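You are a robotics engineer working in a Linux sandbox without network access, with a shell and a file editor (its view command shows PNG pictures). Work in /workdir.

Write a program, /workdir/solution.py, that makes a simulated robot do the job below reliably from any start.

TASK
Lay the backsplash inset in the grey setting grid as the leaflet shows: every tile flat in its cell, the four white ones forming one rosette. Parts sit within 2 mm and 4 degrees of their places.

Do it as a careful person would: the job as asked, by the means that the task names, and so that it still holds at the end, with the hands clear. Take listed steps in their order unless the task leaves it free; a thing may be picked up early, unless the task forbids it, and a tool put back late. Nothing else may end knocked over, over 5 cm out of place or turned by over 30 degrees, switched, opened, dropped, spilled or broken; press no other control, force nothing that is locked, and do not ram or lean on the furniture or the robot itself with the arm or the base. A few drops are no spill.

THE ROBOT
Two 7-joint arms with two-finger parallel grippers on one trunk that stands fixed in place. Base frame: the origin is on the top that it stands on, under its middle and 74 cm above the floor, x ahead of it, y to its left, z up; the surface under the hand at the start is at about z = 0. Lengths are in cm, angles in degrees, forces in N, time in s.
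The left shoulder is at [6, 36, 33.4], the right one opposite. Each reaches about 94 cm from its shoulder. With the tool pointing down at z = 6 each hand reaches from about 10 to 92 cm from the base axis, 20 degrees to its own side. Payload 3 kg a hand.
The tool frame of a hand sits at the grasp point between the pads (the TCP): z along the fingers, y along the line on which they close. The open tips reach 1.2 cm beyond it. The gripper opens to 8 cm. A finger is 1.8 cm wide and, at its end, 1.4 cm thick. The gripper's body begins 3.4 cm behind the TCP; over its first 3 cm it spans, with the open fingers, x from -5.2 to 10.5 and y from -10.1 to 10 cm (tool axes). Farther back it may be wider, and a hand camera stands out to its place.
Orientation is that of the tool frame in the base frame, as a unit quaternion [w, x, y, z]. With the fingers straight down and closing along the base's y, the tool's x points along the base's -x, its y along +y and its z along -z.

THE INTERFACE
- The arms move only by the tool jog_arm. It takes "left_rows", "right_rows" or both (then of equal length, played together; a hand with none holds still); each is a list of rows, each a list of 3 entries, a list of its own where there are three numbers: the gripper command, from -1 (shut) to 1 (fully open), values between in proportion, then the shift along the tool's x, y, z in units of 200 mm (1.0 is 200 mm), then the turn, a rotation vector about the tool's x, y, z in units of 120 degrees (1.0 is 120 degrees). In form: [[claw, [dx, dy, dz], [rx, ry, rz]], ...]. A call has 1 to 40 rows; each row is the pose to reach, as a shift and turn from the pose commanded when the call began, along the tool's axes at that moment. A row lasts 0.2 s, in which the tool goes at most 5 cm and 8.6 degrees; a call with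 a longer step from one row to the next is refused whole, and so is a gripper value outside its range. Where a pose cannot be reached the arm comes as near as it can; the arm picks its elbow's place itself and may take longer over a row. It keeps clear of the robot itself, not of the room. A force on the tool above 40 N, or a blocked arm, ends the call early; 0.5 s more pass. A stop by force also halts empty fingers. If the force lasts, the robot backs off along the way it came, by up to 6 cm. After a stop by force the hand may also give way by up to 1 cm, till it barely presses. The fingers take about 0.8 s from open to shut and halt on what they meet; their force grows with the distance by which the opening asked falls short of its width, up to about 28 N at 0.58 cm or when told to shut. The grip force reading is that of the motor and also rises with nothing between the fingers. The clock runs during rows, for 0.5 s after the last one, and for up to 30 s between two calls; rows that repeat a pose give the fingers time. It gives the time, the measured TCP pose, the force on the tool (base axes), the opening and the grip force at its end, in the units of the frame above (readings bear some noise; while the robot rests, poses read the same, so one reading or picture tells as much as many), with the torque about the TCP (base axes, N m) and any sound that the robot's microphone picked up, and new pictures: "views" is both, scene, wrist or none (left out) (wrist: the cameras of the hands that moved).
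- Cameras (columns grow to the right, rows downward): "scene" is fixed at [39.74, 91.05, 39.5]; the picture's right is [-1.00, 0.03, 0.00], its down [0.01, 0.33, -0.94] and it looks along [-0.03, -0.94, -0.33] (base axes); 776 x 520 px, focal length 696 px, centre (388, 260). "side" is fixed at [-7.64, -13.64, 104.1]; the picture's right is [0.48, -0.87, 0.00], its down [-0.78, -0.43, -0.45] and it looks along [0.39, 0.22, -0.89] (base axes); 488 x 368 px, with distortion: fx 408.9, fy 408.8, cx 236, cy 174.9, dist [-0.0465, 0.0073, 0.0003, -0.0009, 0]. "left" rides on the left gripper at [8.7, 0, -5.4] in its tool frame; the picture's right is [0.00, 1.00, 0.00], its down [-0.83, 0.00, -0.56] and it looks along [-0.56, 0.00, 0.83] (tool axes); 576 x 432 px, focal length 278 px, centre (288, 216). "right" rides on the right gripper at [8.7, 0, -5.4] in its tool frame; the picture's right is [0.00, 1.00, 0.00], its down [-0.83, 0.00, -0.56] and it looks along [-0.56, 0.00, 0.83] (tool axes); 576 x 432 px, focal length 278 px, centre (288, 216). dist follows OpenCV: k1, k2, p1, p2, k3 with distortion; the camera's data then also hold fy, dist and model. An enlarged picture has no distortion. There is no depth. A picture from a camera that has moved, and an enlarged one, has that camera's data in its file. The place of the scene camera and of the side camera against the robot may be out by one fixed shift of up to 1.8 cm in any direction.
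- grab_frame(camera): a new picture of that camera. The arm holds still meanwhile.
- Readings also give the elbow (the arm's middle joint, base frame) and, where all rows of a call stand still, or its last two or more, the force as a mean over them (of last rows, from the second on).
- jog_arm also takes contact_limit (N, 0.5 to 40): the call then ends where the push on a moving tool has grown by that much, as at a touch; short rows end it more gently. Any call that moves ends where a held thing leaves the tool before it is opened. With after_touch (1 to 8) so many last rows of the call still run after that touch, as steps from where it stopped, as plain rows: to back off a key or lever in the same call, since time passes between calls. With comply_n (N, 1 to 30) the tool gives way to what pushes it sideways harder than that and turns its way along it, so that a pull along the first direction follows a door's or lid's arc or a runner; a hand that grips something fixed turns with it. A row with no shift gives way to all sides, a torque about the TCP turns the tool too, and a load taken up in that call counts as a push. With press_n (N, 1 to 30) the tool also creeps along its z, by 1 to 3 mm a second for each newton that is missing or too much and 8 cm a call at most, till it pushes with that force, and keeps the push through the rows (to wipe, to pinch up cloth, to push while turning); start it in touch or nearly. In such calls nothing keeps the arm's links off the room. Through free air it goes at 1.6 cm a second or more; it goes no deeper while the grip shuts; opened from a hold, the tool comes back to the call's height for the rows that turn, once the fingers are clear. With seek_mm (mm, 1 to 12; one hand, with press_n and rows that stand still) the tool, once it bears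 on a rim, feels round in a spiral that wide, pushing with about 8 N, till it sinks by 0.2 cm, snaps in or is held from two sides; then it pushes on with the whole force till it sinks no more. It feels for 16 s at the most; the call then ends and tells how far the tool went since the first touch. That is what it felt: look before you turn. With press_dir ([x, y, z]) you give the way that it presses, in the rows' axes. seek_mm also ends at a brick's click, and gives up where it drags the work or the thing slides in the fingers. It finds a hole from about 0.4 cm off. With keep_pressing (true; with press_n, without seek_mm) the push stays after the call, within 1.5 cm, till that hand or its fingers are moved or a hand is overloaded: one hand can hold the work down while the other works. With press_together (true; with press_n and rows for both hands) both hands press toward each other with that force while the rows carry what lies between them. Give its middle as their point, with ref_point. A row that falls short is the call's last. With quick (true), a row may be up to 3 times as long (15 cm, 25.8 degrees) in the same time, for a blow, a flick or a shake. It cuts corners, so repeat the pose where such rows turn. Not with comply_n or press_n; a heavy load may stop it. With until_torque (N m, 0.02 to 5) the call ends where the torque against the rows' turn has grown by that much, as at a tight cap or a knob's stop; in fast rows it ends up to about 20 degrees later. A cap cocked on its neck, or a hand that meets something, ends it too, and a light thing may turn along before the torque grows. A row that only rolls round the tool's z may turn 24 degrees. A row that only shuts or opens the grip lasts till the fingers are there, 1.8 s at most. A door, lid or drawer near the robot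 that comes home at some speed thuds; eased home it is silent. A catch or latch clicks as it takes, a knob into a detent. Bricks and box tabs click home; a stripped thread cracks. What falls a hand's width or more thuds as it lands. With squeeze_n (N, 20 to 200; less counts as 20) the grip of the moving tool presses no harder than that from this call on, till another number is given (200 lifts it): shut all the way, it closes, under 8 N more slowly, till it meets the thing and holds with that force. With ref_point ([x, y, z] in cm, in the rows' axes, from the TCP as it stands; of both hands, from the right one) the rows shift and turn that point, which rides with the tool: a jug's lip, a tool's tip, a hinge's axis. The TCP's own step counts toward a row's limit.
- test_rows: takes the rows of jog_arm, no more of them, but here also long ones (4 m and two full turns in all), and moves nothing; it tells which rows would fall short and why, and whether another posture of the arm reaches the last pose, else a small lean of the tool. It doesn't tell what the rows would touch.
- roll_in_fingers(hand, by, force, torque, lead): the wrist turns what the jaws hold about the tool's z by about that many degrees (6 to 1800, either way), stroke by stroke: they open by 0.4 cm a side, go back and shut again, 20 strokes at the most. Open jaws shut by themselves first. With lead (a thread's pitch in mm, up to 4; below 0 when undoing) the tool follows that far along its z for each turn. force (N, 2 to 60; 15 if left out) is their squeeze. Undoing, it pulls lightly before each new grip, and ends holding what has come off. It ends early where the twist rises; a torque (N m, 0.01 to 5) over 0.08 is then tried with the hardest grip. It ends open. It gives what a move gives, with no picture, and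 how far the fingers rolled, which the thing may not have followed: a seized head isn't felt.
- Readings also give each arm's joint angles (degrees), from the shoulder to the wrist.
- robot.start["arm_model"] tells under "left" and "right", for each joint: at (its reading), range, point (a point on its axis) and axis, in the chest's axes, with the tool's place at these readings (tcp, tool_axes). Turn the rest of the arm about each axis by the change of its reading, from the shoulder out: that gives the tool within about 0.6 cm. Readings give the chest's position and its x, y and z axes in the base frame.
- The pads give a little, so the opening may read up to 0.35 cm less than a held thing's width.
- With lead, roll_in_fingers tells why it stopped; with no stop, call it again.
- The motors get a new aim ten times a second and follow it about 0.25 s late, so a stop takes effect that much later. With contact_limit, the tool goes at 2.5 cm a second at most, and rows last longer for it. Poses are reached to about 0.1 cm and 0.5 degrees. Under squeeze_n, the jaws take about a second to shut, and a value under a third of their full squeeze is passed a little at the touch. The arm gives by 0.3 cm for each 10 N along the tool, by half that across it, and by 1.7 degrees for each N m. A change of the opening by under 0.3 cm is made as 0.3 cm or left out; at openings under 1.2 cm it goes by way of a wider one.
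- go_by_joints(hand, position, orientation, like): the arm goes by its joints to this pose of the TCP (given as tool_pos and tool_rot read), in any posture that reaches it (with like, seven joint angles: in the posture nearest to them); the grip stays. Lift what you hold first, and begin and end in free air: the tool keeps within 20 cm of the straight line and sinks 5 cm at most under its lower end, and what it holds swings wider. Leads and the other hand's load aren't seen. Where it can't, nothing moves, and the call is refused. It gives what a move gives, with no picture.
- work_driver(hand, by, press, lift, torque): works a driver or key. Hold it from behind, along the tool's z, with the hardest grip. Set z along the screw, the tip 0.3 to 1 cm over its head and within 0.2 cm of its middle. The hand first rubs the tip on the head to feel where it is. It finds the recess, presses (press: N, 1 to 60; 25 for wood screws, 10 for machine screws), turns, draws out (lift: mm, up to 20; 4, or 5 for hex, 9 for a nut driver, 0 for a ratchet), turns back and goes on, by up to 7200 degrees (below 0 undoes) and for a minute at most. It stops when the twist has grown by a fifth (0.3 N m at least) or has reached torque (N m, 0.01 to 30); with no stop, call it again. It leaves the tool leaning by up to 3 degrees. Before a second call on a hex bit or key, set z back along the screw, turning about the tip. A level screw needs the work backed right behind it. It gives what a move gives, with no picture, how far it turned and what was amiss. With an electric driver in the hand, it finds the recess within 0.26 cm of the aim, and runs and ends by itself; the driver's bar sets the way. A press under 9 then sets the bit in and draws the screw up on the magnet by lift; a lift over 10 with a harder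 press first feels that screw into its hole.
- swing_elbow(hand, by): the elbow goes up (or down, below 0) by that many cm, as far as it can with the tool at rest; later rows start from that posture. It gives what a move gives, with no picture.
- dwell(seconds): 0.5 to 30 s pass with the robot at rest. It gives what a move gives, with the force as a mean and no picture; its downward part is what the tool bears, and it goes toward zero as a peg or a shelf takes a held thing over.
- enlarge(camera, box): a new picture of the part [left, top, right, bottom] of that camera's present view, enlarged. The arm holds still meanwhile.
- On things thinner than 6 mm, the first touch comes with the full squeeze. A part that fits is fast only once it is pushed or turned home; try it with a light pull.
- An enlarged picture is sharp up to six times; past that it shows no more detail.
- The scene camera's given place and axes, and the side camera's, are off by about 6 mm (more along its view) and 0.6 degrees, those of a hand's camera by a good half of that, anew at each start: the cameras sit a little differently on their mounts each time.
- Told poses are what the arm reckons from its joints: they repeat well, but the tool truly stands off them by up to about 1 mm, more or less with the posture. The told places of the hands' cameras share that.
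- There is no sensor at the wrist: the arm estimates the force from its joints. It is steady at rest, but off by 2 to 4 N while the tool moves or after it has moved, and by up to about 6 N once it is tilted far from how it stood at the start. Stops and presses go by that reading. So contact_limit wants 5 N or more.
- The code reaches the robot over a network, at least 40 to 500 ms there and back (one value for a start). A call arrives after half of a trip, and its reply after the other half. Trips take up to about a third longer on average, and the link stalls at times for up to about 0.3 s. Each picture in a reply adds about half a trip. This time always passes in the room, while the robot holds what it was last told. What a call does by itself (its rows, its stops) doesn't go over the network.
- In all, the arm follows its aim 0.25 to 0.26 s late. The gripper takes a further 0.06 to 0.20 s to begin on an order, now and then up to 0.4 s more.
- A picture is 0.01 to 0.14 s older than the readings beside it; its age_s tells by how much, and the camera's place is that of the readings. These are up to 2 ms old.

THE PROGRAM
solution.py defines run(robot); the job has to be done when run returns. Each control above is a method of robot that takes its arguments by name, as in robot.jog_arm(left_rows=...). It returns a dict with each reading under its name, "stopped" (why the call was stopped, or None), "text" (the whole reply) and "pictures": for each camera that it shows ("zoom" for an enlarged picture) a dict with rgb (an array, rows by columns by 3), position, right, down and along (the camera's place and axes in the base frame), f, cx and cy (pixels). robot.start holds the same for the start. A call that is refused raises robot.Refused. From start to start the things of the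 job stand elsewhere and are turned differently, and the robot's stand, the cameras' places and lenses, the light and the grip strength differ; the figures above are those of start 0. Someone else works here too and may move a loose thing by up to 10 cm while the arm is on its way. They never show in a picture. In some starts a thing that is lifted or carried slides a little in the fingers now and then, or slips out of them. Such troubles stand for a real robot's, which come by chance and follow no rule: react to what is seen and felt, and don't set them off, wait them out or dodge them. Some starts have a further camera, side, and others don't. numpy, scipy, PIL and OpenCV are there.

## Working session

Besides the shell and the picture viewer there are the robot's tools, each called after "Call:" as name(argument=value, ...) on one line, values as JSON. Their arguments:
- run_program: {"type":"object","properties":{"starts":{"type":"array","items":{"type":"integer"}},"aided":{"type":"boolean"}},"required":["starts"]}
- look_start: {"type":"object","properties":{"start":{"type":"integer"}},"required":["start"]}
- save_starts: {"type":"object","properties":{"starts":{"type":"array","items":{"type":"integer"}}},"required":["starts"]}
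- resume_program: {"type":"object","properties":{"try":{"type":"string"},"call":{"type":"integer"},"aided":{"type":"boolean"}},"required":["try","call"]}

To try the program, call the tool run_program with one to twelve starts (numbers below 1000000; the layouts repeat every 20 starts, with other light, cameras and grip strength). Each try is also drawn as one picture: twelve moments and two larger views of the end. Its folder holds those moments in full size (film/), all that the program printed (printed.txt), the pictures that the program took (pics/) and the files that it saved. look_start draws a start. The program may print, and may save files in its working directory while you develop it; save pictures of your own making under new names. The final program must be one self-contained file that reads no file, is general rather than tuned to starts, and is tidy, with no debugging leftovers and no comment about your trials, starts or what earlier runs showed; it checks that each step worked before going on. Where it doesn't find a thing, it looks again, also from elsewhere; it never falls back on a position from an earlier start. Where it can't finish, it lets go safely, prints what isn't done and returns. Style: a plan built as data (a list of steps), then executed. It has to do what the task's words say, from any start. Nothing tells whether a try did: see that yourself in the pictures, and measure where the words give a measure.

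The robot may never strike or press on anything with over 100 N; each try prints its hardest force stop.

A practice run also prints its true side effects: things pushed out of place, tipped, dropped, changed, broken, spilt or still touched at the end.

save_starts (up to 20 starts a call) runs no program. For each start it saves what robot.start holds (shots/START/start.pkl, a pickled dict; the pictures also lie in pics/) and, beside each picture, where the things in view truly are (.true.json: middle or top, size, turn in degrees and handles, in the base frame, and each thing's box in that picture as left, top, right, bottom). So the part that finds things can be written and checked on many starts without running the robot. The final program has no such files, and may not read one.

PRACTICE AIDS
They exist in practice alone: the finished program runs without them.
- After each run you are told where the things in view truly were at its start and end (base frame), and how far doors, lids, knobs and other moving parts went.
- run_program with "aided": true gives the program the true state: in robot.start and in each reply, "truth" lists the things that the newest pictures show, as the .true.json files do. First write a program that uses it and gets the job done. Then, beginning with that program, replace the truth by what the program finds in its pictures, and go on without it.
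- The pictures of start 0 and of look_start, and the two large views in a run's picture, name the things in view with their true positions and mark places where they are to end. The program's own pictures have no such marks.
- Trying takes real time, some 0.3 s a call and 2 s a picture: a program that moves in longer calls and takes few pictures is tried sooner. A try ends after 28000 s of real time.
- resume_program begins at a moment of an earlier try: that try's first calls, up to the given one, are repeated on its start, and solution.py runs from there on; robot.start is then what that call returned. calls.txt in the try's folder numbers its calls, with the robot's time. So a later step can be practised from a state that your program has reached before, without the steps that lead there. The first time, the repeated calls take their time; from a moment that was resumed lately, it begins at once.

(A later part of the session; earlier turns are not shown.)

```bash
cd /workdir && cat src/e_arm.py && cat src/h_job.py
```

```text
# ---------------------------------------------------------------- one arm

def wrist_twist(hand, tool):
    """How far this pose turns the wrist from the middle of its range."""
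    middle = heading(tool[:2, 3] - BASE[hand]) - 45 * SIDE[hand]
    return wrap(tool_yaw(tool) - middle)


def between(hand, start, end, step):
    """Poses on the straight way from start to end, turning the way round that the wrist allows."""
    swing = wrap(heading(end[:2, 3] - BASE[hand]) - heading(start[:2, 3] - BASE[hand]))
    spin = wrist_twist(hand, end) - wrist_twist(hand, start) + swing
    if abs(wrap(spin)) < 20:
        spin = wrap(spin)
    lean = Rotation.from_matrix(start[:3, :3].T @ turn("z", -spin) @ end[:3, :3]).as_rotvec()
    shift = end[:3, 3] - start[:3, 3]
    angle = abs(spin) + np.degrees(np.linalg.norm(lean))
    count = int(np.ceil(max(np.linalg.norm(shift) / step - 1e-6, angle / min(2.5 * step + 1, 8), 1)))
    return [pose(start[:3, 3] + shift * k,
                 turn("z", spin * k) @ start[:3, :3] @ Rotation.from_rotvec(lean * k).as_matrix())
            for k in np.arange(1, count + 1) / count]


class Arm:
    """One arm with its gripper and camera."""

    def __init__(self, robot, hand):
        self.robot, self.hand = robot, hand
        self.reading = robot.start
        self.aim = self.tool
        self.grip = 8.0
        self.mount = np.zeros(6)
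        self.grid = None

    def read(self, name):
        return self.reading[f"{self.hand}_{name}"]

    @property
    def tool(self):
        return pose(self.read("tool_pos"), Rotation.from_quat(np.roll(self.read("tool_rot"), -1)).as_matrix())

    @property
    def cramped(self):
        """Whether the shoulder has swung over, which brings the elbow in toward the other arm."""
        return self.read("joint angles")[1] < 0

    def path(self, goals, step=4.0):
        goals = [self.aim] + list(goals)
        return [p for start, end in zip(goals, goals[1:]) for p in between(self.hand, start, end, step)]

    def rows(self, poses):
        rows, last = [], np.zeros(3)
        for move in [inverse(self.aim) @ p for p in poses]:
            short = Rotation.from_matrix(move[:3, :3]).as_rotvec(degrees=True)
            long = short * (1 - 360 / max(np.linalg.norm(short), 1e-9))
            last = long if np.linalg.norm(last) > 90 and long @ last > 0 else short
            rows.append([self.grip / 4 - 1, (move[:3, 3] / 20).tolist(), (last / 120).tolist()])
        return {f"{self.hand}_rows": rows}

    def reaches(self, goals):
        """Whether the arm can follow the straight ways through these poses."""
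        poses = self.path(goals)
        keep = np.unique(np.round(np.linspace(len(poses) - 1, 0, 40)).astype(int))
        try:
            return "fall short" not in self.robot.test_rows(**self.rows([poses[i] for i in keep]))["text"]
        except self.robot.Refused:
            return False

    def play(self, poses, **options):
        """Send the poses as rows.  Returns why the arm stopped early, if it did."""
        for first in range(0, len(poses), 40):
            chunk = poses[first:first + 40]
            self.reading = self.robot.jog_arm(**self.rows(chunk), **options)
            if self.reading["stopped"]:
                self.aim = pose(self.tool[:3, 3], min([self.aim] + chunk, key=lambda p: np.linalg.norm(
                    p[:3, 3] - self.tool[:3, 3]) + 0.1 * angle_between(p, self.tool))[:3, :3])
                return self.reading["stopped"]
            self.aim = chunk[-1]
        return None

    def move(self, *goals, step=4.0):
        """Go through free air, and make sure that the tool has arrived."""
        for _ in range(2):
            stopped = self.play(self.path(goals, step))
            if stopped:
                raise Trouble(f"the {self.hand} arm stopped: {stopped}")
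            if np.linalg.norm(self.tool[:3, 3] - self.aim[:3, 3]) < 0.22 and angle_between(self.tool, self.aim) < 0.8:
                return
            self.aim, goals = self.tool, goals[-1:]
        raise Trouble(f"the {self.hand} arm fell short of its aim")

    def assume(self, goal, posture):
        """Go to a pose high over the table, if possible in the posture nearest to these joint angles."""
        orientation = np.roll(Rotation.from_matrix(goal[:3, :3]).as_quat(), 1)
        with suppress(self.robot.Refused):
            self.reading = self.robot.go_by_joints(hand=self.hand, position=goal[:3, 3].tolist(),
                                                   orientation=orientation.tolist(), like=list(posture))
            self.aim = self.tool if self.reading["stopped"] else goal
        self.move(goal)

    def feel(self, goal, limit=7, step=0.3):
        """Creep toward the goal.  Returns whether the tool met something on the way."""
        start, way = self.aim[:3, 3], goal[:3, 3] - self.aim[:3, 3]
        stopped = self.play(self.path([goal], step), contact_limit=limit)
        if stopped and "line" in stopped:
            self.aim[:3, 3] = start + way * ((self.aim[:3, 3] - start) @ way) / max(way @ way, 1e-6)
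        return bool(stopped)

    def settle(self, goal, step=0.2):
        """Creep on to the goal, making up for what the arm missed its last aim by."""
        miss = self.tool[:3, 3] - self.aim[:3, 3]
        twist = wrap(tool_yaw(self.tool) - tool_yaw(self.aim))
        return self.feel(pose(goal[:3, 3] - miss, turn("z", -twist) @ goal[:3, :3]), step=step)

    def drag(self, goals, force=6):
        """Slide level through the goals while pressing down lightly, and lift off."""
        way = self.path([raised(goal, self.aim[2, 3]) for goal in goals for _ in range(2)], 0.12)
        self.play([self.aim] * 2 + way + way[-1:], press_n=force)
        self.aim = raised(self.aim, self.tool[2, 3])
        self.play(self.path([shifted(self.aim, (0, 0, 1.5))], 1))
        self.aim = raised(self.aim, self.tool[2, 3])

    def set_grip(self, opening):
        self.grip = opening
        self.play([self.aim] * 3)

    def look(self):
        self.play([self.aim], views="wrist")
        return View(self.reading["pictures"][self.hand], self.tool[:3, 3], self.read("opening"), self.mount)

# ---------------------------------------------------------------- the job

# Camera places (for the right hand; the left one's are mirrored), with the hand's yaw and tilt.
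OVERVIEWS = (((32, 3, 34), 0, 28), ((24, 3, 36), 0, 0))
SIDE_VIEWS = (((36, 26, 36), 0, 12), ((30, 22, 32), 0, 34), ((24, 12, 28), -50, 34))
# The hand's yaw, and how far behind and above the grid's middle the camera is.
GRID_VIEWS = ((0, 10, 13), (90, 10, 13), (180, 7, 19))
# Distance and slant of the looks round a point.
CLOSE_VIEWS = ((28, 0), (23, 35), (23, 35), (19, 18))
WHOLE_TABLE = (np.array((30, 1)), np.array((29, 43)))
PATCHES = ((38, 22), (22, 22), (22, -20), (38, -20))
# How a part is eased to and fro over its cell.
WIGGLE = ((0, 0), (0.35, 0), (-0.35, 0), (0, 0), (0, 0.22), (0, -0.22), (0, 0))
# The cells in the order of the leaflet: kind and quarter.
PLACES = tuple(itertools.product(SIZE, range(4)))
ROUNDS = 20


class Job:
    """The work at the table.  The actions that the plan calls return whether their step is done."""

    def __init__(self, robot):
        self.robot = robot
        self.arms = {hand: Arm(robot, hand) for hand in SIDE}
        self.arm = None
        self.table = Table()
        self.held = None
        self.seen = []
        self.tried = []

    def carry_out(self, step):
        """Work at a step till it is done, putting things right after each trouble."""
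        upset = False
        for _ in range(ROUNDS):
            try:
                if upset:
                    self.recover()
                upset = False
                if step.action(self, *step.arguments):
                    return True
            except (Trouble, self.robot.Refused) as trouble:
                print(f"While trying to {step.name}: {trouble}.")
                upset = True
        return False

    def recover(self):
        """Get the hand free, and see how things lie where it was."""
        if self.arm:
            point = self.arm.tool[:3, 3]
            self.free_hand()
            if self.table.parts:
                self.look_round(point)

    def free_hand(self):
        arm = self.arm
        arm.play([arm.aim] * 3)
        if self.held and arm.read("opening") < 0.5:
            self.table.parts.remove(self.held.part)
            self.held = None
        if self.held:
            self.set_aside()
        else:
            if arm.grip == 0 and arm.read("opening") > 0.5:
                arm.set_grip(min(arm.read("opening") + LET_GO, 8))
            inward = direction(heading(HUB - arm.aim[:2, 3]))
            goals = [shifted(arm.aim, inward * length + (0, 0, 4)) for length in (0, 3, 8)]
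            arm.move(next((goal for goal in goals if arm.reaches([goal])), arm.aim), step=2)

    # Getting about.

    def raise_hands(self):
        for hand, arm in self.arms.items():
            up = shifted(arm.aim, (-2, 0, 6))
            arm.move(up, raised(up, max(up[2, 3], 38)), parking(hand))
            arm.assume(parking(hand), PARKED)
        return True

    def park(self):
        """Take the working hand away, empty."""
        if self.held:
            self.free_hand()
        if self.arm:
            self.travel(standby(self.arm.hand), 8.0)
            self.arm.assume(parking(self.arm.hand), PARKED)
            self.arm = None
        return True

    def hands(self):
        """Both hands, the working one first."""
        return sorted(SIDE, key=lambda hand: self.arms[hand] is not self.arm)

    def use(self, hand):
        """Make this hand the working one, in a good posture and with the other out of its way."""
        if self.arm is not self.arms[hand]:
            self.park()
            self.arm = self.arms[hand]
            self.arm.assume(standby(hand), WORKING)
        elif self.arm.cramped:
            self.travel(standby(hand), 8.0)
            self.arm.assume(standby(hand), WORKING)

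    def way_to(self, goal, opening, then=()):
        """A way to the goal that is clear, and that the arm can follow on through the further poses."""
        ways = routes(self.table, self.arm.hand, self.arm.aim, goal, opening, self.held)
        return next((way for way in itertools.islice(ways, 3) if self.arm.reaches(way + list(then))), None)

    def travel(self, goal, opening=None):
        way = self.way_to(goal, self.held.width if self.held else opening)
        if not way:
            raise Trouble(f"the {self.arm.hand} arm has no free way to {goal[:3, 3].round()}")
        if not self.held:
            self.arm.grip = opening
        self.arm.move(*way, step=3 if self.held else 4)

    def travel_to_any(self, goals, opening):
        """Go to the first of these poses that the empty hand can get to.  Returns whether there was one."""
        for goal in goals:
            way = self.way_to(goal, opening)
            if way:
                self.arm.grip = opening
                self.arm.move(*way)
                return True
        return False

    # Looking.

    def look_from(self, places):
        side = -SIDE[self.arm.hand]
        views = []
        for (x, y, z), yaw, tilt in places:
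            self.arm.grip = 8.0
            self.arm.move(eye_pose((x, y * side, z), yaw * side, tilt))
            views.append(self.arm.look())
        return views

    def close_views(self, point):
        """More and more views of a point from different sides, with the other hand if this one gets too few."""
        views = []
        for hand in self.hands():
            self.use(hand)
            for distance, slant in CLOSE_VIEWS:
                tools = [tool for tool in viewpoints(hand, self.arm.aim, np.r_[point[:2], 1], distance, slant)
                         if all(np.linalg.norm(apply(tool, CAMERA_AT) - view.eye) > 0.55 * distance for view in views)]
                if self.travel_to_any(tools[:14], 8.0):
                    views.append(self.arm.look())
                    if len(views) > 1:
                        yield views
            if len(views) > 2:
                return

    def get_bearings(self, hand):
        """Find the grid and the leaflet, and set this hand's camera right by the grid's ribs."""
        self.use(hand)
        arm, table = self.arm, self.table
        views = self.look_from(OVERVIEWS + SIDE_VIEWS)
        for view in views:
            grid = spot_grid(view)
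            if grid is not None:
                grid, arm.mount, share = calibrate([view], grid, np.zeros(6))
                if share > 0.5:
                    break
        else:
            raise Trouble("the setting grid is not to be seen")
        for view in views:
            view.remount(arm.mount)
        table.grid, table.leaflet = grid, spot_leaflet(self.seen + views, grid)
        close = []
        for yaw, behind, above in GRID_VIEWS:
            yaw *= -SIDE[hand]
            self.travel(eye_pose(grid[:3, 3] - behind * direction(yaw) + (0, 0, above), yaw, 0), 8.0)
            close.append(arm.look())
        arm.grid, arm.mount, share = calibrate(views + close, grid, arm.mount)
        if share < 0.6:
            return False
        self.seen += views[:1] + views[2:]
        table.grid, table.leaflet = arm.grid, spot_leaflet(self.seen, arm.grid)
        return True

    def take_stock(self):
        """Find all loose parts; look closer for any that is missing, and feel whether it lies on one of its kind."""
        if not self.seen:
            for hand in self.hands():
                self.use(hand)
                self.travel(pose((32, 0, 30), tool_axes()), 8.0)
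                self.seen += self.look_from(OVERVIEWS[:1] + SIDE_VIEWS)
        views, self.seen = self.seen, []
        self.table.parts = [part for part in self.table.parts if part.laid or part.astray]
        self.table.update(views, *WHOLE_TABLE)
        for point in (self.table.grid[:2, 3], *PATCHES):
            if self.table.complete or self.search(np.array(point)):
                break
        for part in self.table.parts:
            if part.laid and self.table.missing(part.kind):
                self.confirm(part, part.frame)
        return True

    def search(self, point):
        """Find the parts near this point anew.  Returns whether all parts are known."""
        for views in self.close_views(point):
            self.table.update(views, point[:2], 21, strays=True)
            if self.table.complete and (len(views) > 2 or not self.table.strays):
                break
        return self.table.complete

    def look_round(self, point):
        if not self.search(point):
            self.take_stock()

    # Handling.

    def aim_at(self, grasp):
        """Check from just above that the part still lies there, and get its pose exactly."""
        part, seen = grasp.part, grasp.part.frame
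        frame, share = fit_part(part, [self.arm.look()], FLAT)
        if apart(frame, seen) > 0.7 or angle_between(frame, seen) > 8 or share < (0.15 if part.astray else 0.35):
< truncated lines 347-392 >
...arm.set_grip(min(max(grasp.width, arm.read("opening")) + LET_GO, 8))
        arm.move(shifted(arm.aim, (0, 0, 2)), step=1)

    def set_down(self, spots):
        """Set the held part down in the first of these poses that the arm can bring it to."""
        grasp = self.held
        spot = next((spot for spot in itertools.islice(spots, 30) if self.way_to(spot @ grasp.hold, grasp.width)), None)
        if spot is None:
            raise Trouble("there is no free place to set the part down")
        self.carry(spot)
        self.put(shifted(spot, (0, 0, 0.1)))
        grasp.part.frame = spot

    def set_aside(self):
        """Set down whatever is held, on a free place near where it came from."""
        if self.held:
            self.set_down(free_spots(self.table, self.held))

    def sound(self, tools, lowest):
        """Let the shut fingers down from the first of these poses that they get to.  Returns the tool's height."""
        arm = self.arm
        if not self.travel_to_any(tools, 0):
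            raise Trouble(f"the {arm.hand} arm has no free way to {tools[0][:3, 3].round()}")
        if not arm.settle(shifted(arm.aim, (0, 0, -0.5))):
            arm.feel(raised(arm.aim, lowest), 6, 0.15)
        return arm.tool[2, 3]

    def can_move(self, grasp, frame):
        """Whether the arm can go and take this grasp, and carry the part on to the frame."""
        goal = frame @ grasp.hold
        carry = next(routes(self.table, grasp.hand, grasp.tool, goal, grasp.width, grasp), None)
        if not carry:
            return False
        self.use(grasp.hand)
        return bool(self.way_to(grasp.above(5), grasp.opening, [grasp.tool] + carry))

    def tries(self, frame):
        """How often this pose has been tried."""
        return sum(apart(frame, tried) < 1 and angle_between(frame, tried) < 10 for tried in self.tried)

    def reluctance(self, grasp):
        """A cost for changing hands, and for grasps that have been tried before."""
        return 3 * (self.arms[grasp.hand] is not self.arm) + 6 * self.tries(grasp.tool)

    # Getting parts to where they can be taken.

    def shift(self, part):
        """Move a part to a place from which it can be laid, or turned over if it has toppled."""
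        def handy(moved):
            if part.rolled:
                return any(turnovers(self.table, moved, [part]))
            return can_lay(self.table, moved, self.empty_cells(part.kind)[0], [part])

        options = sorted((grasp for grasp in grasps(self.table, part, "shift") if self.tries(grasp.tool) < 3),
                         key=lambda grasp: grasp.cost + self.reluctance(grasp))
        return any(self.move_part(grasp, (spot for spot in free_spots(self.table, grasp) if apart(spot, part.frame) > 1
                                          and handy(part.at(spot)))) for grasp in options[:10])

    def turn_over(self, part):
        """Give a toppled tile a quarter turn on its way to lying face up, and see how it came to lie."""
        options = sorted(turnovers(self.table, part), key=lambda option: option[0].cost + self.reluctance(option[0]))
        if not any(self.move_part(grasp, free_spots(self.table, grasp, lean))
                   for grasp, lean in options if self.tries(grasp.tool) < 2):
            return False
        self.look_round(part.frame[:3, 3])
        return True

    def tip_over(self, grasp):
        """Set down a trim that is held foot up, and nudge it over onto its side."""
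        start, finish = (pose((0, across, 0.5)) @ grasp.hold for across in (-2.6, -1.2))
        self.set_down(spot for spot in free_spots(self.table, grasp, room=2.5)
                      if self.table.hand_gap(spot @ start, 0, [grasp.part]) > 0.3)
        self.stroke(grasp.part.frame @ start, grasp.part.frame @ finish)

    def stand_up(self, grasp):
        """Set down a trim that is held on its side, and roll it upright over the edge of its foot."""
        def way_at(frame, side):
            return next(filter(arm.reaches, tippings(self.table, arm.hand, trim, frame, side)), None)

        arm, trim = self.arm, grasp.part
        self.set_down(spot for spot in free_spots(self.table, grasp, room=1.8) if way_at(spot, 1) and way_at(spot, -1))
        for over, edge, *pull in filter(None, (way_at(trim.frame, side) for side in (1, -1))):
            if self.sound([over], edge[2, 3] - 0.4) > edge[2, 3] - 0.12:
                offset = (raised(arm.aim, arm.tool[2, 3]) - edge)[:3, 3]
                arm.move(*(shifted(tool, offset) for tool in pull), step=0.12)
                return

    def move_part(self, grasp, spots):
        """Take a part to the first of these places that the arm can bring it to.  Returns whether there was one."""
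        for spot in itertools.islice(spots, 3):
            if self.can_move(grasp, spot):
                self.pick(grasp)
                self.set_down(itertools.chain([spot], spots))
                return True
        return False

    def slide(self, part):
        """Push a part that the fingers cannot get round into the open, with them or with a trim."""
        rakes = {}
        for trim in self.table.loose("trim") if part.kind != "trim" else ():
            for rake in grasps(self.table, trim, "rake"):
                rake.cost += self.reluctance(rake)
                key = (rake.hand, round(rake.hold[2, 0], 2), rake.hold[0, 3] * rake.hold[1, 1] > 0)
                rakes[key] = min(rake, rakes.get(key, rake), key=lambda grasp: grasp.cost)
        for push in itertools.islice(pushes(self.table, part, [None, *rakes.values()]), 25):
            above = shifted(push.start, (0, 0, 3))
            if self.tries(push.start) > 1:
                continue
            self.use(push.hand)
            if push.rake:
                carry = next(routes(self.table, push.hand, push.rake.tool, above, push.rake.width, push.rake), None)
                if not carry or not self.way_to(push.rake.above(5), push.rake.opening,
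                                                [push.rake.tool, *carry, push.start, push.finish]):
                    continue
                self.pick(push.rake)
            elif not self.way_to(above, 0, [push.start, push.finish]):
                continue
            self.stroke(push.start, push.finish)
            part.frame = push.result
            self.set_aside()
            self.look_round(part.frame[:3, 3])
            return True
        return False

    def stroke(self, start, finish):
        """Come down at the start, push on to the finish and lift off."""
        arm = self.arm
        self.travel(shifted(start, (0, 0, 3)), 0)
        self.tried.append(start)
        if not arm.feel(start):
            arm.feel(finish, limit=12, step=0.5)
        back = start[:3, 3] - finish[:3, 3]
        arm.move(shifted(arm.aim, 0.4 * back / np.linalg.norm(back) + (0, 0, 0.4)), shifted(arm.aim, (0, 0, 4)), step=1)

    # Laying.

    def cell(self, kind, quarter, hand=None):
        """A cell's pose, as this hand or the working one has to aim at it."""
        x, y, yaw = CELL[kind]
        grid = self.arms[hand].grid if hand else (self.arm or self.table).grid
        return grid @ flat_pose(0, 0, 0, 90 * quarter) @ flat_pose(x, y, FLOOR_Z, yaw)

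    def empty_cells(self, kind):
        cells = [self.cell(kind, quarter) for quarter in range(4)]
        return [cell for cell in cells if not self.table.filled(cell)]

    def first_empty(self, last):
        """The first cell in the order of laying, up to this one, that is not filled."""
        return next((place for place in PLACES[:PLACES.index(last) + 1]
                     if not self.table.filled(self.cell(*place))), None)

    def lay(self, *place):
        """Do the next thing toward filling this cell, and before it any earlier one that has turned out empty."""
        if self.first_empty(place):
            kind, quarter = self.first_empty(place)
            strays, parts = self.table.strays, self.table.loose(kind)
            if strays:
                if not any(map(self.rescue, strays)):
                    self.look_round(strays[0].frame[:3, 3])
            elif not (self.carry_in(parts, quarter) or any(map(self.shift, parts)) or any(map(self.slide, parts))):
                self.take_stock()
        return not self.first_empty(place)

    def carry_in(self, parts, quarter):
        """Lay the handiest of these parts in its cell.  Returns whether any could be taken."""
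        options, known = [], {}
        for part in parts:
            for grasp in grasps(self.table, part, "lay"):
                key = (grasp.hand, grasp.hold.tobytes())
                if key not in known:
                    known[key] = releases(self.table, grasp, self.cell(part.kind, quarter, grasp.hand))[:3]
                options += [(grasp.cost + cost + self.reluctance(grasp), grasp, frame)
                            for cost, frame in known[key] if self.tries(grasp.tool) < 3]
        for _, grasp, frame in sorted(options, key=lambda option: option[0])[:16]:
            if self.can_move(grasp, frame):
                self.pick(grasp, measure=True)
                self.carry(frame)
                check_hold(grasp, self.arm.look())
                self.put(frame)
                self.confirm(grasp.part, flat_pose(*frame[:2, 3], FLOOR_Z, yaw_of(frame)))
                return True
        return False

    def touch(self, part):
        """Let the shut fingers down on a part in the grid.  Returns how much higher it is than a seated one."""
        def cost(tool):
            room = self.table.hand_gap(shifted(tool, (0, 0, -1)), 0, [part])
            return angle_between(tool, self.arm.aim) + 500 * apart(tool, pose(over)) + 5000 * max(0.25 - room, 0)

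        seated = FLOOR_Z + part.size[2] + TIP
        over = apply(part.frame, (0, 0, part.size[2])) + (0, 0, TIP + 1.3)
        tools = [pose(over, tool_axes(yaw_of(part.frame) + spin)) @ pose((0, aside, 0))
                 for spin in range(0, 360, 180 if part.kind == "trim" else 90) for aside in (0, 0.4, -0.4)]
        return self.sound(sorted(tools, key=cost), seated - 0.45) - seated

    def confirm(self, part, cell):
        """Make sure by touch that the part lies flat on the floor of its cell."""
        part.frame, part.laid = cell, False
        if abs(self.touch(part)) > SEATED:
            raise Trouble(f"the {part.kind} part does not lie flat in its cell")
        part.laid = True

    def rescue(self, part):
        """Ease a stray part into the empty cell that it lies at, or else take it back to the table."""
        def distance(cell):
            corners = block_points(part.size)[::2]
            return np.linalg.norm((apply(cell, corners) - apply(part.frame, corners))[:, :2], axis=1).max()

        if part.rolled:
            return self.turn_over(part) or self.shift(part)
        cell = min((cell @ flat_pose(0, 0, 0, spin) for cell in self.empty_cells(part.kind)
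                    for spin in range(0, 360, PERIOD[part.kind])), key=distance)
        on_a_tile = part.frame[2, 3] > FLOOR_Z + 0.85
        if (on_a_tile or distance(cell) > 1 or self.tries(cell) > 1) and self.shift(part):
            return True
        if distance(cell) > 3.5 or self.tries(cell) > 5:
            return False
        self.tried.append(cell)
        if self.touch(part) > SEATED:
            top = apply(part.frame, (0, 0, SIZE[part.kind][2]))
            level = flat_pose(*top[:2], FLOOR_Z, yaw_of(part.frame))
            self.arm.drag([cell @ pose((*offset, 0)) @ inverse(level) @ self.arm.aim for offset in WIGGLE])
        self.confirm(part, cell)
        return True

    def inspect(self):
        """Look the inset over, feel the parts that look amiss, and fill any cell that turns out empty."""
        if not self.lay(*PLACES[-1]):
            return False
        views = next(self.close_views(self.table.grid[:3, 3]), [])
        for part in self.table.parts:
            frame, share = fit_part(part, views, FLAT, lowest=0.6)
            if share < 0.3 or apart(frame, part.frame) > 0.3:
                self.confirm(part, part.frame)
        return True


def parking(hand):
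    return pose((40, 52 * SIDE[hand], 48), tool_axes())


def standby(hand):
    return pose((32, 3 * SIDE[hand], 30), tool_axes())


def fit_held(part, view, sunk=False):
    """Fit a part between the pads: it can be off along them, and if it has sunk also down and round their axis."""
    along, across = np.abs(view.tool[:3, :2].T @ part.frame[:3, :3])
    if sunk:
        return fit_part(part, [view], np.r_[0.12 * along + (0, 0, 0.3), 3 * across] + 0.01, (0.5, 0.25, 0.12, 0.08))
    return fit_part(part, [view], np.r_[0.3 * along, 0, 0, 0] + 0.01, (0.25, 0.12, 0.08))


def measure_hold(grasp, view):
    """Note how a part sits in the fingers that have just squared and centred it on the table."""
    square = view.tool @ inverse(grasp.hold)
    along = direction(tool_yaw(view.tool))
    square = flat_pose(*square[:2, 3], 0, yaw_of(square))
    square = shifted(square, along * ((grasp.part.frame - square)[:3, 3] @ along))
    frame, share = fit_held(grasp.part.at(square), view)
    grasp.hold, grasp.seen_well = inverse(frame if share > 0.3 else square) @ view.tool, share > 0.6


def check_hold(grasp, view):
    """See whether the part has slid in the fingers since it was taken, and if so how it sits now."""
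    kind, expected = grasp.part.kind, view.tool @ inverse(grasp.hold)
    if not grasp.fits(view.opening):
        raise Trouble(f"the {kind} part has turned in the fingers")
    frame, share = fit_held(grasp.part.at(expected), view)
    if grasp.seen_well and (share < 0.3 or apart(frame, expected) > (0.25 if kind == "trim" else 0.12)):
        frame, share = fit_held(grasp.part.at(expected), view, sunk=True)
        if share < 0.5:
            raise Trouble(f"the {kind} part has slid in the fingers")
        grasp.hold = inverse(frame) @ view.tool


# ---------------------------------------------------------------- the plan

@dataclass
class Step:
    name: str
    action: object
    arguments: tuple = ()


def build_plan():
    """The steps of the job; the parts go in by kinds, in the order of the leaflet."""
    return [Step("raise the hands", Job.raise_hands),
            *(Step(f"find the grid with the {hand} hand", Job.get_bearings, (hand,)) for hand in SIDE),
            Step("find the parts", Job.take_stock),
            *(Step(f"lay {kind} {quarter + 1}", Job.lay, (kind, quarter)) for kind, quarter in PLACES),
            Step("look the inset over", Job.inspect),
            Step("clear the hands", Job.park)]


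def run(robot):
    job, plan = Job(robot), build_plan()
    for done, step in enumerate(plan):
        if not job.carry_out(step):
            job.carry_out(plan[-1])
            print("Not done:", ", ".join(step.name for step in plan[done:-1] or plan[-1:]))
            return
    print("The inset is laid.")
```

```bash
cd /workdir && cp solution.py tmp/solution_final_c4c5.py && sed -n '/def aim_at/,/def set_down/p' src/h_job.py && ./build.sh hooks.py
```

```text
    def aim_at(self, grasp):
        """Check from just above that the part still lies there, and get its pose exactly."""
        part, seen = grasp.part, grasp.part.frame
        frame, share = fit_part(part, [self.arm.look()], FLAT)
        if apart(frame, seen) > 0.7 or angle_between(frame, seen) > 8 or share < (0.15 if part.astray else 0.35):
            raise Trouble(f"the {part.kind} part is not where it was seen")
        part.frame = frame
        if apart(frame, seen) > 0.25 and self.table.hand_gap(grasp.tool, grasp.opening, [part]) < 0.02:
            raise Trouble(f"there is no room to take the {part.kind} part")

    def pick(self, grasp, measure=False):
        """Take a part and lift it.  One that does not lie on the table is taken as deep as the fingers can go."""
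        arm, part = self.arm, grasp.part
        self.tried.append(grasp.tool)
        self.travel(grasp.above(5), grasp.opening)
        self.aim_at(grasp)
        arm.move(grasp.above(2.2), step=2)
        if part.frame[2, 3] > 0.3:
            deeper = np.clip(apply(grasp.hold, (0, 0, TIP))[2] - 0.4, 0, 0.25)
            if arm.settle(grasp.above(-deeper), 0.3):
                arm.play([shifted(arm.aim, (0, 0, 0.15))])
            grasp.hold = inverse(part.frame) @ arm.aim
        elif arm.settle(grasp.tool, 0.3):
            raise Trouble(f"the fingers met something on the way to the {part.kind} part")
        arm.set_grip(0)
        righting = self.stand_up if part.kind == "trim" and 1.44 < arm.read("opening") < 1.7 else None
        if not grasp.fits(arm.read("opening")) and not righting:
            raise Trouble(f"the fingers closed to {arm.read('opening')} cm on the {part.kind} part")
        self.held = grasp
        if measure and not righting:
            view = arm.look()
            measure_hold(grasp, view)
            if part.kind == "trim" and foot_up(part.at(view.tool @ inverse(grasp.hold)), view):
                righting = self.tip_over
        arm.move(shifted(arm.aim, (0, 0, 2)), step=1)
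        if righting:
            righting(grasp)
            raise Trouble("a trim had toppled")

    def carry(self, frame):
        """Bring the held part to just over this pose."""
        self.travel(raised(frame, max(CARRY_Z, frame[2, 3] + 1.5)) @ self.held.hold)

    def put(self, frame):
        """Let the held part down to this pose, or till it touches, and let go."""
        arm, grasp = self.arm, self.held
        goal = frame @ grasp.hold
        if not arm.feel(shifted(goal, (0, 0, 1.1)), step=0.5) and not arm.settle(shifted(goal, (0, 0, 0.55))):
            arm.settle(goal)
        grasp.part.frame, self.held = frame, None
        arm.set_grip(min(max(grasp.width, arm.read("opening")) + LET_GO, 8))
        arm.move(shifted(arm.aim, (0, 0, 2)), step=1)

    def set_down(self, spots):
1842 solution.py
```

Call:
run_program(starts=[117,103])

```text
start 117: the program ran to its end; ended at 1024 s after 575 calls; force stops 0; side effects: none; picture: runs/040_start117/film.png
truly, at the start (base frame, cm): rosette tile middle [17.3, 13.6, 0.5], turned -2.0 degrees; blue border tile middle [17.6, -5.8, 0.5], turned 18.0 degrees; yellow border tile middle [14.2, -15.9, 0.5], turned 11.0 degrees; red corner tile middle [17.6, 37.6, 0.5], turned -123.0 degrees; green pencil trim middle [43.8, 28.8, 0.8], turned -90.0 degrees; rosette tile middle [21.6, 27.0, 0.5], turned -109.0 degrees; blue border tile middle [25.1, -15.4, 0.5], turned 14.0 degrees; yellow border tile middle [15.4, -27.5, 0.5], turned -35.0 degrees; red corner tile middle [28.1, 32.3, 0.5], turned -59.0 degrees; green pencil trim middle [52.1, 31.4, 0.8], turned -98.0 degrees; rosette tile middle [32.8, 20.7, 0.5], turned 179.0 degrees; blue border tile middle [33.2, -17.6,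 0.5], turned 2.0 degrees; yellow border tile middle [33.3, -12.5, 0.5], turned -16.0 degrees; red corner tile middle [26.9, 38.6, 0.5], turned -85.0 degrees; green pencil trim middle [40.5, -19.8, 0.8], turned -84.0 degrees; rosette tile middle [36.3, 30.6, 0.5], turned -71.0 degrees
truly, at the end (base frame, cm): rosette tile middle [36.8, 6.4, 2.0], turned 90.0 degrees; blue border tile middle [36.7, 10.4, 2.0], turned 0.0 degrees; yellow border tile middle [40.7, 6.4, 2.0], turned 90.0 degrees; red corner tile middle [40.7, -2.7, 2.0], turned 180.0 degrees; green pencil trim middle [25.4, 2.9, 2.3], turned -90.0 degrees; rosette tile middle [36.8, 1.2, 2.0], turned 0.0 degrees; blue border tile middle [27.6, 6.4, 2.0], turned -90.0 degrees; yellow border tile middle [36.8, -2.7, 2.0], turned 0.0 degrees; red corner tile middle [27.7, 10.4, 2.0], turned -90.0 degrees; green pencil trim middle [35.1, -5.0, 2.3], turned 180.0 degrees; rosette tile middle [31.6, 6.4, 2.0], turned 180.0 degrees; blue border tile middle [40.7, 1.2, 2.0], turned 90.0 degrees; yellow border tile middle [31.6, 10.3, 2.0], turned 0.0 degrees; red corner tile middle [27.7, -2.7, 2.0], turned 180.0 degrees; green pencil trim middle [33.3, 12.6, 2.3], turned 0.0 degrees; rosette tile middle [31.7, 1.2, 2.0], turned -90.0 degrees
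The inset is laid.

start 103: the program ran to its end; ended at 878 s after 557 calls; force stops 0; side effects: none; picture: runs/040_start103/film.png
truly, at the start (base frame, cm): rosette tile middle [16.3, 10.6, 0.5], turned 28.0 degrees; blue border tile middle [18.0, -9.0, 0.5], turned -2.0 degrees; yellow border tile middle [19.9, -14.1, 0.5], turned -15.0 degrees; red corner tile middle [21.4, 36.8, 0.5], turned -67.0 degrees; green pencil trim middle [43.5, 27.7, 0.8], turned -83.0 degrees; rosette tile middle [23.7, 24.2, 0.5], turned -85.0 degrees; blue border tile middle [25.3, -23.6, 0.5], turned -14.0 degrees; yellow border tile middle [35.2, -36.0, 0.5], turned 2.0 degrees; red corner tile middle [29.8, 35.1, 0.5], turned -88.0 degrees; green pencil trim middle [49.0, 30.0, 0.8], turned -96.0 degrees; rosette tile middle [32.0, 22.2, 0.5], turned -173.0 degrees; blue border tile middle [32.9, -18.4, 0.5], turned -1.0 degrees; yellow border tile middle [32.1, -12.0, 0.5], turned 18.0 degrees; red corner tile middle [24.4, 29.9, 0.5], turned -69.0 degrees; green pencil trim middle [40.5, -21.7, 0.8], turned -85.0 degrees; rosette tile middle [35.3, 30.1, 0.5], turned -95.0 degrees
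truly, at the end (base frame, cm): rosette tile middle [36.8, 1.2, 2.0], turned 0.0 degrees; blue border tile middle [27.6, 6.4, 2.0], turned -90.0 degrees; yellow border tile middle [31.6, 10.3, 2.0], turned 0.0 degrees; red corner tile middle [40.8, -2.8, 2.0], turned -90.0 degrees; green pencil trim middle [43.0, 4.7, 2.3], turned -90.0 degrees; rosette tile middle [31.6, 6.4, 2.0], turned -180.0 degrees; blue border tile middle [31.7, -2.8, 2.0], turned 0.0 degrees; yellow border tile middle [36.7, -2.7, 2.0], turned 0.0 degrees; red corner tile middle [27.7, -2.7, 2.0], turned -90.0 degrees; green pencil trim middle [25.4, 3.0, 2.3], turned -90.0 degrees; rosette tile middle [36.8, 6.4, 2.0], turned 90.0 degrees; blue border tile middle [40.7, 1.2, 2.0], turned 90.0 degrees; yellow border tile middle [27.6, 1.2, 2.0], turned -90.0 degrees; red corner tile middle [27.7, 10.3, 2.0], turned 180.0 degrees; green pencil trim middle [33.4, 12.6, 2.3], turned 0.0 degrees; rosette tile middle [31.6, 1.3, 2.0], turned -90.0 degrees
While trying to lay rosette 2: the rosette part is not where it was seen.
The inset is laid.
```

```bash
cd /workdir && cat > solution.py <<'EOF'
def run(robot):
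    print(robot.start["text"][:900])
EOF
python3 - <<'EOF'
import re,glob,os
for run in ('038_start103','039_start117'):
    L=[l.split() for l in open(f'runs/{run}/calls.txt')]
    print(run,len(L))
    t0=0; out=[]
    for l in L:
        n=int(l[0]); t=float(l[1]); out.append(f"{n}{l[3][0]}{t-t0:.1f}"); t0=t
    if run.endswith('117'): print(' '.join(out[440:]))
    else: print(' '.join(out[50:]))
EOF
```

```text
038_start103 545
51j3.5 52j1.0 53t7.6 54t0.3 55j2.5 56j1.0 57j1.3 58j2.4 59j1.8 60j0.9 61j1.3 62t0.3 63j3.8 64j1.1 65j1.5 66j1.4 67j1.6 68j1.6 69j1.1 70t0.3 71j1.8 72j1.3 73j2.4 74t0.3 75t0.3 76j2.8 77j1.0 78j1.4 79j2.3 80j1.8 81j1.0 82j1.3 83t0.4 84j5.3 85j1.0 86j1.5 87j1.4 88j1.3 89j1.6 90j1.2 91t0.3 92j1.9 93j1.4 94j2.6 95t0.3 96t0.3 97j3.4 98j1.0 99j1.3 100j2.4 101j1.6 102j1.0 103j1.3 104t0.3 105j3.0 106j0.9 107j1.6 108j1.3 109j1.4 110j1.6 111j1.2 112t0.2 113j2.0 114j1.4 115j2.4 116t0.3 117t0.3 118j2.7 119j1.0 120j1.3 121j2.4 122j1.7 123j1.0 124j1.2 125t0.3 126j3.6 127j0.9 128j1.3 129j1.6 130j1.4 131j1.5 132j1.2 133t0.3 134j1.9 135j1.4 136j2.3 137t0.3 138t0.3 139j3.9 140j1.0 141j1.3 142j2.4 143j1.7 144j1.0 145j1.3 146t0.3 147j3.5 148j1.0 149j1.7 150j1.5 151j1.3 152j1.6 153j1.1 154t0.3 155j2.0 156j1.3 157j2.4 158t0.4 159j5.8 160g5.5 161j1.0 162g5.0 163j1.0 164t0.2 165t0.3 166j4.2 167j1.0 168j1.3 169j2.3 170j1.5 171j1.0 172j1.3 173t0.3 174j3.9 175j1.0 176j1.5 177j1.4 178j1.3 179j1.6 180j1.1 181t0.3 182j2.0 183j1.4 184j2.2 185t0.3 186t0.3 187j2.6 188j0.9 189j1.3 190j2.4 191j1.7 192j1.0 193j1.3 194t0.3 195j3.5 196j1.0 197j1.5 198j1.4 199j1.5 200j1.5 201j1.1 202t0.3 203j2.0 204j1.3 205j2.3 206t0.4 207t0.3 208j3.1 209j1.0 210j1.3 211j2.3 212j1.6 213j0.9 214j1.4 215t0.2 216j2.9 217j1.0 218j1.5 219j1.3 220j1.6 221j1.6 222j1.3 223t0.3 224j1.8 225j1.3 226j2.3 227t0.4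 228t0.3 229j3.3 230j1.0 231j1.4 232j2.4 233j1.6 234j0.9 235j1.3 236t0.3 237j3.3 238j1.0 239j1.3 240j1.4 241j1.3 242j1.6 243j1.2 244t0.2 245j1.8 246j1.4 247j2.3 248t0.4 249t0.3 250j2.7 251j1.0 252j1.0 253j1.3 254j2.4 255j1.7 256j1.0 257j1.3 258t0.3 259j3.2 260j1.0 261j1.3 262j1.3 263j1.3 264j1.6 265j1.2 266t0.2 267j2.0 268j1.3 269j2.3 270t0.4 271t0.2 272j2.4 273j1.0 274j1.5 275j2.4 276j1.8 277j1.0 278j1.3 279t0.3 280j3.9 281j1.0 282j1.3 283j1.3 284j1.4 285j1.5 286j1.1 287t0.3 288j2.0 289j1.3 290j2.6 291t0.3 292t0.3 293j3.5 294j1.0 295j1.3 296j2.3 297j2.1 298j0.9 299j1.3 300t0.2 301j3.6 302j0.9 303j1.4 304j1.4 305j1.3 306j1.6 307j1.2 308t0.2 309j2.0 310j1.4 311j2.4 312t0.3 313t0.3 314j2.5 315j0.9 316j1.3 317j2.4 318j1.8 319j0.9 320j1.4 321t0.2 322j2.0 323j0.9 324j1.4 325j1.3 326j1.4 327j1.6 328j1.1 329t0.3 330j1.7 331j1.4 332j2.3 333t0.3 334j3.6 335g5.3 336j0.9 337g5.2 338j0.9 339t0.3 340t0.4 341j6.8 342j0.9 343j1.3 344j2.4 345j1.6 346j1.0 347j1.2 348t0.3 349j3.9 350j1.0 351j1.3 352j1.6 353j1.3 354j1.6 355j1.1 356t0.3 357j1.8 358j1.3 359j2.5 360t0.3 361t0.3 362j2.6 363j1.0 364j1.3 365j2.4 366j1.8 367j0.9 368j1.3 369t0.3 370j3.7 371j1.0 372j1.5 373j1.4 374j1.3 375j1.6 376j1.1 377t0.3 378j1.8 379j1.4 380j2.3 381t0.4 382j3.5 383g5.3 384j1.0 385g5.3 386j1.0 387t0.3 388t0.3 389j3.7 390j1.0 391j1.2 392j2.4 393j1.5 394j1.2 395t0.2 396t0.3 397j1.7 398j2.0 399j1.5 400j1.4 401j1.5 402j1.2 403t0.4 404j3.6 405g5.3 406j1.0 407g6.9 408j1.0 409t0.3 410t0.2 411j5.0 412j0.9 413j1.4 414j2.3 415j1.8 416j0.9 417j1.3 418t0.3 419j3.8 420j0.9 421j1.4 422j1.4 423j1.4 424j1.6 425j1.3 426t0.3 427j1.7 428j1.4 429j2.4 430t0.5 431t0.3 432j2.8 433j0.9 434j1.4 435j2.3 436j1.8 437j0.9 438j1.4 439t0.2 440j2.8 441j0.9 442j1.4 443j1.4 444j1.4 445j1.6 446j1.1 447t0.3 448j1.8 449j1.3 450j2.6 451t0.6 452t0.3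 453j2.6 454j0.9 455j1.4 456j2.3 457j1.6 458j1.0 459j1.4 460t0.3 461j3.5 462j1.0 463j1.3 464j1.4 465j1.4 466j1.5 467j1.3 468t0.2 469j1.6 470j1.3 471j2.3 472t0.4 473j5.8 474g5.8 475j0.9 476g5.1 477j1.0 478t0.2 479t0.3 480j4.1 481j1.0 482j1.3 483j2.4 484j1.6 485j0.9 486j1.4 487t0.2 488j3.6 489j1.1 490j1.3 491j1.3 492j1.5 493j1.5 494j1.2 495t0.3 496j1.7 497j1.4 498j2.4 499t0.5 500t0.3 501j3.2 502j0.9 503j1.4 504j2.3 505j1.8 506j1.2 507t0.3 508t0.2 509j1.7 510j1.9 511j1.5 512j1.3 513j1.6 514j1.1 515t0.6 516t0.2 517j1.6 518j1.0 519j1.3 520j2.4 521j1.6 522j1.0 523j1.3 524t0.3 525j3.6 526j1.0 527j1.3 528j1.4 529j1.3 530j1.6 531j1.1 532t0.3 533j1.8 534j1.4 535j2.4 536t0.3 537j2.6 538j0.9 539t0.4 540j2.5 541j1.0 542t0.9 543j4.4 544g5.1 545j1.0
039_start117 597
441j3.6 442j1.2 443j1.7 444j2.6 445j2.0 446j1.3 447t0.5 448t0.5 449j2.0 450j2.2 451j1.6 452j1.6 453j1.9 454j1.4 455t0.6 456t0.5 457j2.0 458j1.1 459j1.6 460j2.6 461j1.8 462j1.2 463j1.6 464t0.5 465j3.6 466j1.2 467j1.6 468j1.5 469j1.7 470j1.7 471j1.4 472t0.4 473j2.0 474j1.6 475j2.6 476t0.6 477t0.4 478j2.8 479j1.1 480j1.7 481j2.7 482j2.0 483j1.1 484j1.6 485t0.6 486j4.8 487j1.2 488j1.6 489j1.6 490j1.5 491j1.8 492j1.4 493t0.4 494j2.0 495j1.6 496j2.6 497t0.8 498t0.5 499j2.9 500j1.2 501j1.7 502j2.6 503j2.0 504j1.1 505j1.7 506t0.5 507j3.8 508j1.2 509j1.7 510j1.6 511j1.6 512j2.0 513j1.4 514t0.5 515j1.8 516j1.5 517j2.6 518j1.6 519t0.5 520j1.4 521t0.5 522j2.8 523j1.2 524t0.6 525j2.3 526j1.2 527t2.3 528j3.0 529j1.2 530t2.5 531j3.8 532j1.6 533j2.7 534j7.2 535j1.4 536t0.5 537j1.6 538j1.6 539j2.7 540t0.7 541t0.4 542j3.8 543j1.2 544j1.6 545j2.6 546j2.0 547j1.1 548j1.8 549t0.5 550j3.5 551j1.2 552j1.6 553j1.8 554j1.6 555j1.8 556j1.4 557t0.5 558j2.0 559j1.6 560j2.5 561t0.7 562j3.8 563g5.5 564j1.1 565g5.5 566j1.2 567t0.4 568t0.5 569j4.4 570j1.2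 571j1.7 572j2.7 573j1.8 574j1.1 575j1.7 576t0.6 577j6.4 578j1.1 579j1.7 580j1.6 581j1.6 582j1.8 583j1.4 584t0.5 585j2.0 586j1.6 587j2.8 588t0.5 589j2.8 590j1.2 591t0.8 592j2.8 593j1.1 594t1.4 595j4.5 596g5.3 597j1.3
```

Call:
resume_program(try="039_start117", call=534)

```text
start 117: the program ran to its end; ended at 944 s after 0 calls; force stops 1, the hardest at 40 N; side effects: ti trim2 is still touched; picture: runs/041_start117/film.png
truly, at the start (base frame, cm): rosette tile middle [17.3, 13.6, 0.5], turned -2.0 degrees; blue border tile middle [17.6, -5.8, 0.5], turned 18.0 degrees; yellow border tile middle [14.2, -15.9, 0.5], turned 11.0 degrees; red corner tile middle [17.6, 37.6, 0.5], turned -123.0 degrees; green pencil trim middle [43.8, 28.8, 0.8], turned -90.0 degrees; rosette tile middle [21.6, 27.0, 0.5], turned -109.0 degrees; blue border tile middle [25.1, -15.4, 0.5], turned 14.0 degrees; yellow border tile middle [15.4, -27.5, 0.5], turned -35.0 degrees; red corner tile middle [28.1, 32.3, 0.5], turned -59.0 degrees; green pencil trim middle [52.1, 31.4, 0.8], turned -98.0 degrees; rosette tile middle [32.8, 20.7, 0.5], turned 179.0 degrees; blue border tile middle [33.2, -17.6, 0.5], turned 2.0 degrees; yellow border tile middle [33.3, -12.5, 0.5], turned -16.0 degrees; red corner tile middle [26.9, 38.6, 0.5], turned -85.0 degrees; green pencil trim middle [40.5, -19.8, 0.8], turned -84.0 degrees; rosette tile middle [36.3, 30.6, 0.5], turned -71.0 degrees
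truly, at the end (base frame, cm): rosette tile middle [36.8, 6.4, 2.0], turned 90.0 degrees; blue border tile middle [36.8, 10.4, 2.0], turned 0.0 degrees; yellow border tile middle [40.8, 6.4, 2.0], turned 90.0 degrees; red corner tile middle [40.7, -2.7, 2.0], turned 180.0 degrees; green pencil trim middle [43.8, 28.8, 0.8], turned -90.0 degrees; rosette tile middle [36.8, 1.2, 2.0], turned 0.0 degrees; blue border tile middle [27.6, 6.3, 2.0], turned -90.0 degrees; yellow border tile middle [36.8, -2.7, 2.0], turned 0.0 degrees; red corner tile middle [27.7, 10.3, 2.0], turned -90.0 degrees; green pencil trim middle [52.1, 31.4, 0.8], turned -98.0 degrees; rosette tile middle [31.6, 6.4, 2.0], turned -180.0 degrees; blue border tile middle [40.7, 1.2, 2.0], turned 90.0 degrees; yellow border tile middle [31.6, 10.3, 2.0], turned 0.0 degrees; red corner tile middle [27.7, -2.7, 2.0], turned -180.0 degrees; green pencil trim middle [33.4, 12.6, 2.3], turned 0.0 degrees; rosette tile middle [31.6, 1.2, 2.0], turned -90.0 degrees
t: 943.4
left_tool_pos: [40.0, 52.01, 47.99]
left_tool_rot: [-0.003, 0.0, 1.0, 0.002]
left_ft_force: [-0.1, 0.4, -1.9]
left_mean force: [-0.02, 0.4, -2.01]
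left_torque: [0.03, -0.08, 0.02]
left_opening: 7.97
left_gripper_force: 0.1
left_joint angles: [13.4, -38.4, -27.6, 128.0, -17.0, 87.5, -8.0]
left_elbow: [-6.6, 42.9, 62.68]
right_tool_pos: [33.31, 12.52, 4.31]
right_tool_rot: [-0.001, 1.0, -0.003, -0.002]
right_ft_force: [0.4, 0.1, 6.8]
right_mean force: [0.46, 0.15, 6.83]
right_torque: [-0.33, 0.07, -0.08]
right_opening: 0.0
right_gripper_force: 0.1
right_joint angles: [-3.8, 64.8, 65.5, 118.1, -76.2, 57.7, -75.0]
right_elbow: [36.52, -30.5, 43.81]
right joints allow a turn about the tool's z of: [270.0, -130.0]
chest position: [0.01, -0.01, 33.39]
chest axes: [[1.0, 0.0, 0.0001], [0.0, 1.0, 0.0], [-0.0001, 0.0, 1.0]]
stops so far: 1, the hardest at 40 N
```

Call:
resume_program(try="038_start103", call=402)

```text
start 103: the program ran to its end; ended at 634 s after 0 calls; force stops 1, the hardest at 40 N; side effects: none; picture: runs/042_start103/film.png
truly, at the start (base frame, cm): rosette tile middle [16.3, 10.6, 0.5], turned 28.0 degrees; blue border tile middle [18.0, -9.0, 0.5], turned -2.0 degrees; yellow border tile middle [19.9, -14.1, 0.5], turned -15.0 degrees; red corner tile middle [21.4, 36.8, 0.5], turned -67.0 degrees; green pencil trim middle [43.5, 27.7, 0.8], turned -83.0 degrees; rosette tile middle [23.7, 24.2, 0.5], turned -85.0 degrees; blue border tile middle [25.3, -23.6, 0.5], turned -14.0 degrees; yellow border tile middle [35.2, -36.0, 0.5], turned 2.0 degrees; red corner tile middle [29.8, 35.1, 0.5], turned -88.0 degrees; green pencil trim middle [49.0, 30.0, 0.8], turned -96.0 degrees; rosette tile middle [32.0, 22.2, 0.5], turned -173.0 degrees; blue border tile middle [32.9, -18.4, 0.5], turned -1.0 degrees; yellow border tile middle [32.1, -12.0, 0.5], turned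 18.0 degrees; red corner tile middle [24.4, 29.9, 0.5], turned -69.0 degrees; green pencil trim middle [40.5, -21.7, 0.8], turned -85.0 degrees; rosette tile middle [35.3, 30.1, 0.5], turned -95.0 degrees
truly, at the end (base frame, cm): rosette tile middle [31.6, 6.4, 2.0], turned -180.0 degrees; blue border tile middle [27.6, 6.4, 2.0], turned -90.0 degrees; yellow border tile middle [31.6, 10.3, 2.0], turned 0.0 degrees; red corner tile middle [27.0, 32.9, 0.5], turned -45.0 degrees; green pencil trim middle [43.5, 27.7, 0.8], turned -83.0 degrees; rosette tile middle [31.6, 1.2, 2.0], turned -90.0 degrees; blue border tile middle [31.6, -2.8, 2.0], turned 0.0 degrees; yellow border tile middle [36.8, -2.7, 2.0], turned -1.0 degrees; red corner tile middle [27.6, -2.7, 2.0], turned -90.0 degrees; green pencil trim middle [49.0, 30.0, 0.8], turned -96.0 degrees; rosette tile middle [36.7, 6.3, 2.0], turned 90.0 degrees; blue border tile middle [40.7, 1.3, 2.0], turned 90.0 degrees; yellow border tile middle [27.7, 1.3, 2.0], turned -90.0 degrees; red corner tile middle [27.7, 10.4, 2.0], turned -179.0 degrees; green pencil trim middle [40.5, -21.7, 0.8], turned -85.0 degrees; rosette tile middle [36.8, 1.2, 2.0], turned 0.0 degrees
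t: 633.8
left_tool_pos: [27.64, 33.58, 3.82]
left_tool_rot: [-0.376, -0.35, 0.844, -0.156]
left_ft_force: [-1.5, 0.6, -1.3]
left_torque: [0.08, -0.12, -0.18]
left_opening: 3.13
left_gripper_force: 0.0
left_joint angles: [-102.8, 61.4, 62.2, 157.1, -47.0, 61.9, 64.2]
left_elbow: [6.58, 66.48, 45.19]
right_tool_pos: [40.01, -51.98, 48.02]
right_tool_rot: [-0.001, -0.001, 1.0, 0.001]
right_ft_force: [-1.7, 0.8, 0.1]
right_torque: [-0.05, -0.19, 0.17]
right_opening: 8.0
right_gripper_force: 0.1
right_joint angles: [13.5, -38.5, -27.8, 128.0, -16.8, 87.4, -8.1]
right_elbow: [-6.7, -43.0, 62.7]
left joints allow a turn about the tool's z of: [280.0, -100.0]
chest position: [0.0, 0.01, 33.4]
chest axes: [[1.0, 0.0, 0.0], [0.0, 1.0, 0.0], [0.0, 0.0, 1.0]]
stops so far: 1, the hardest at 40 N
```

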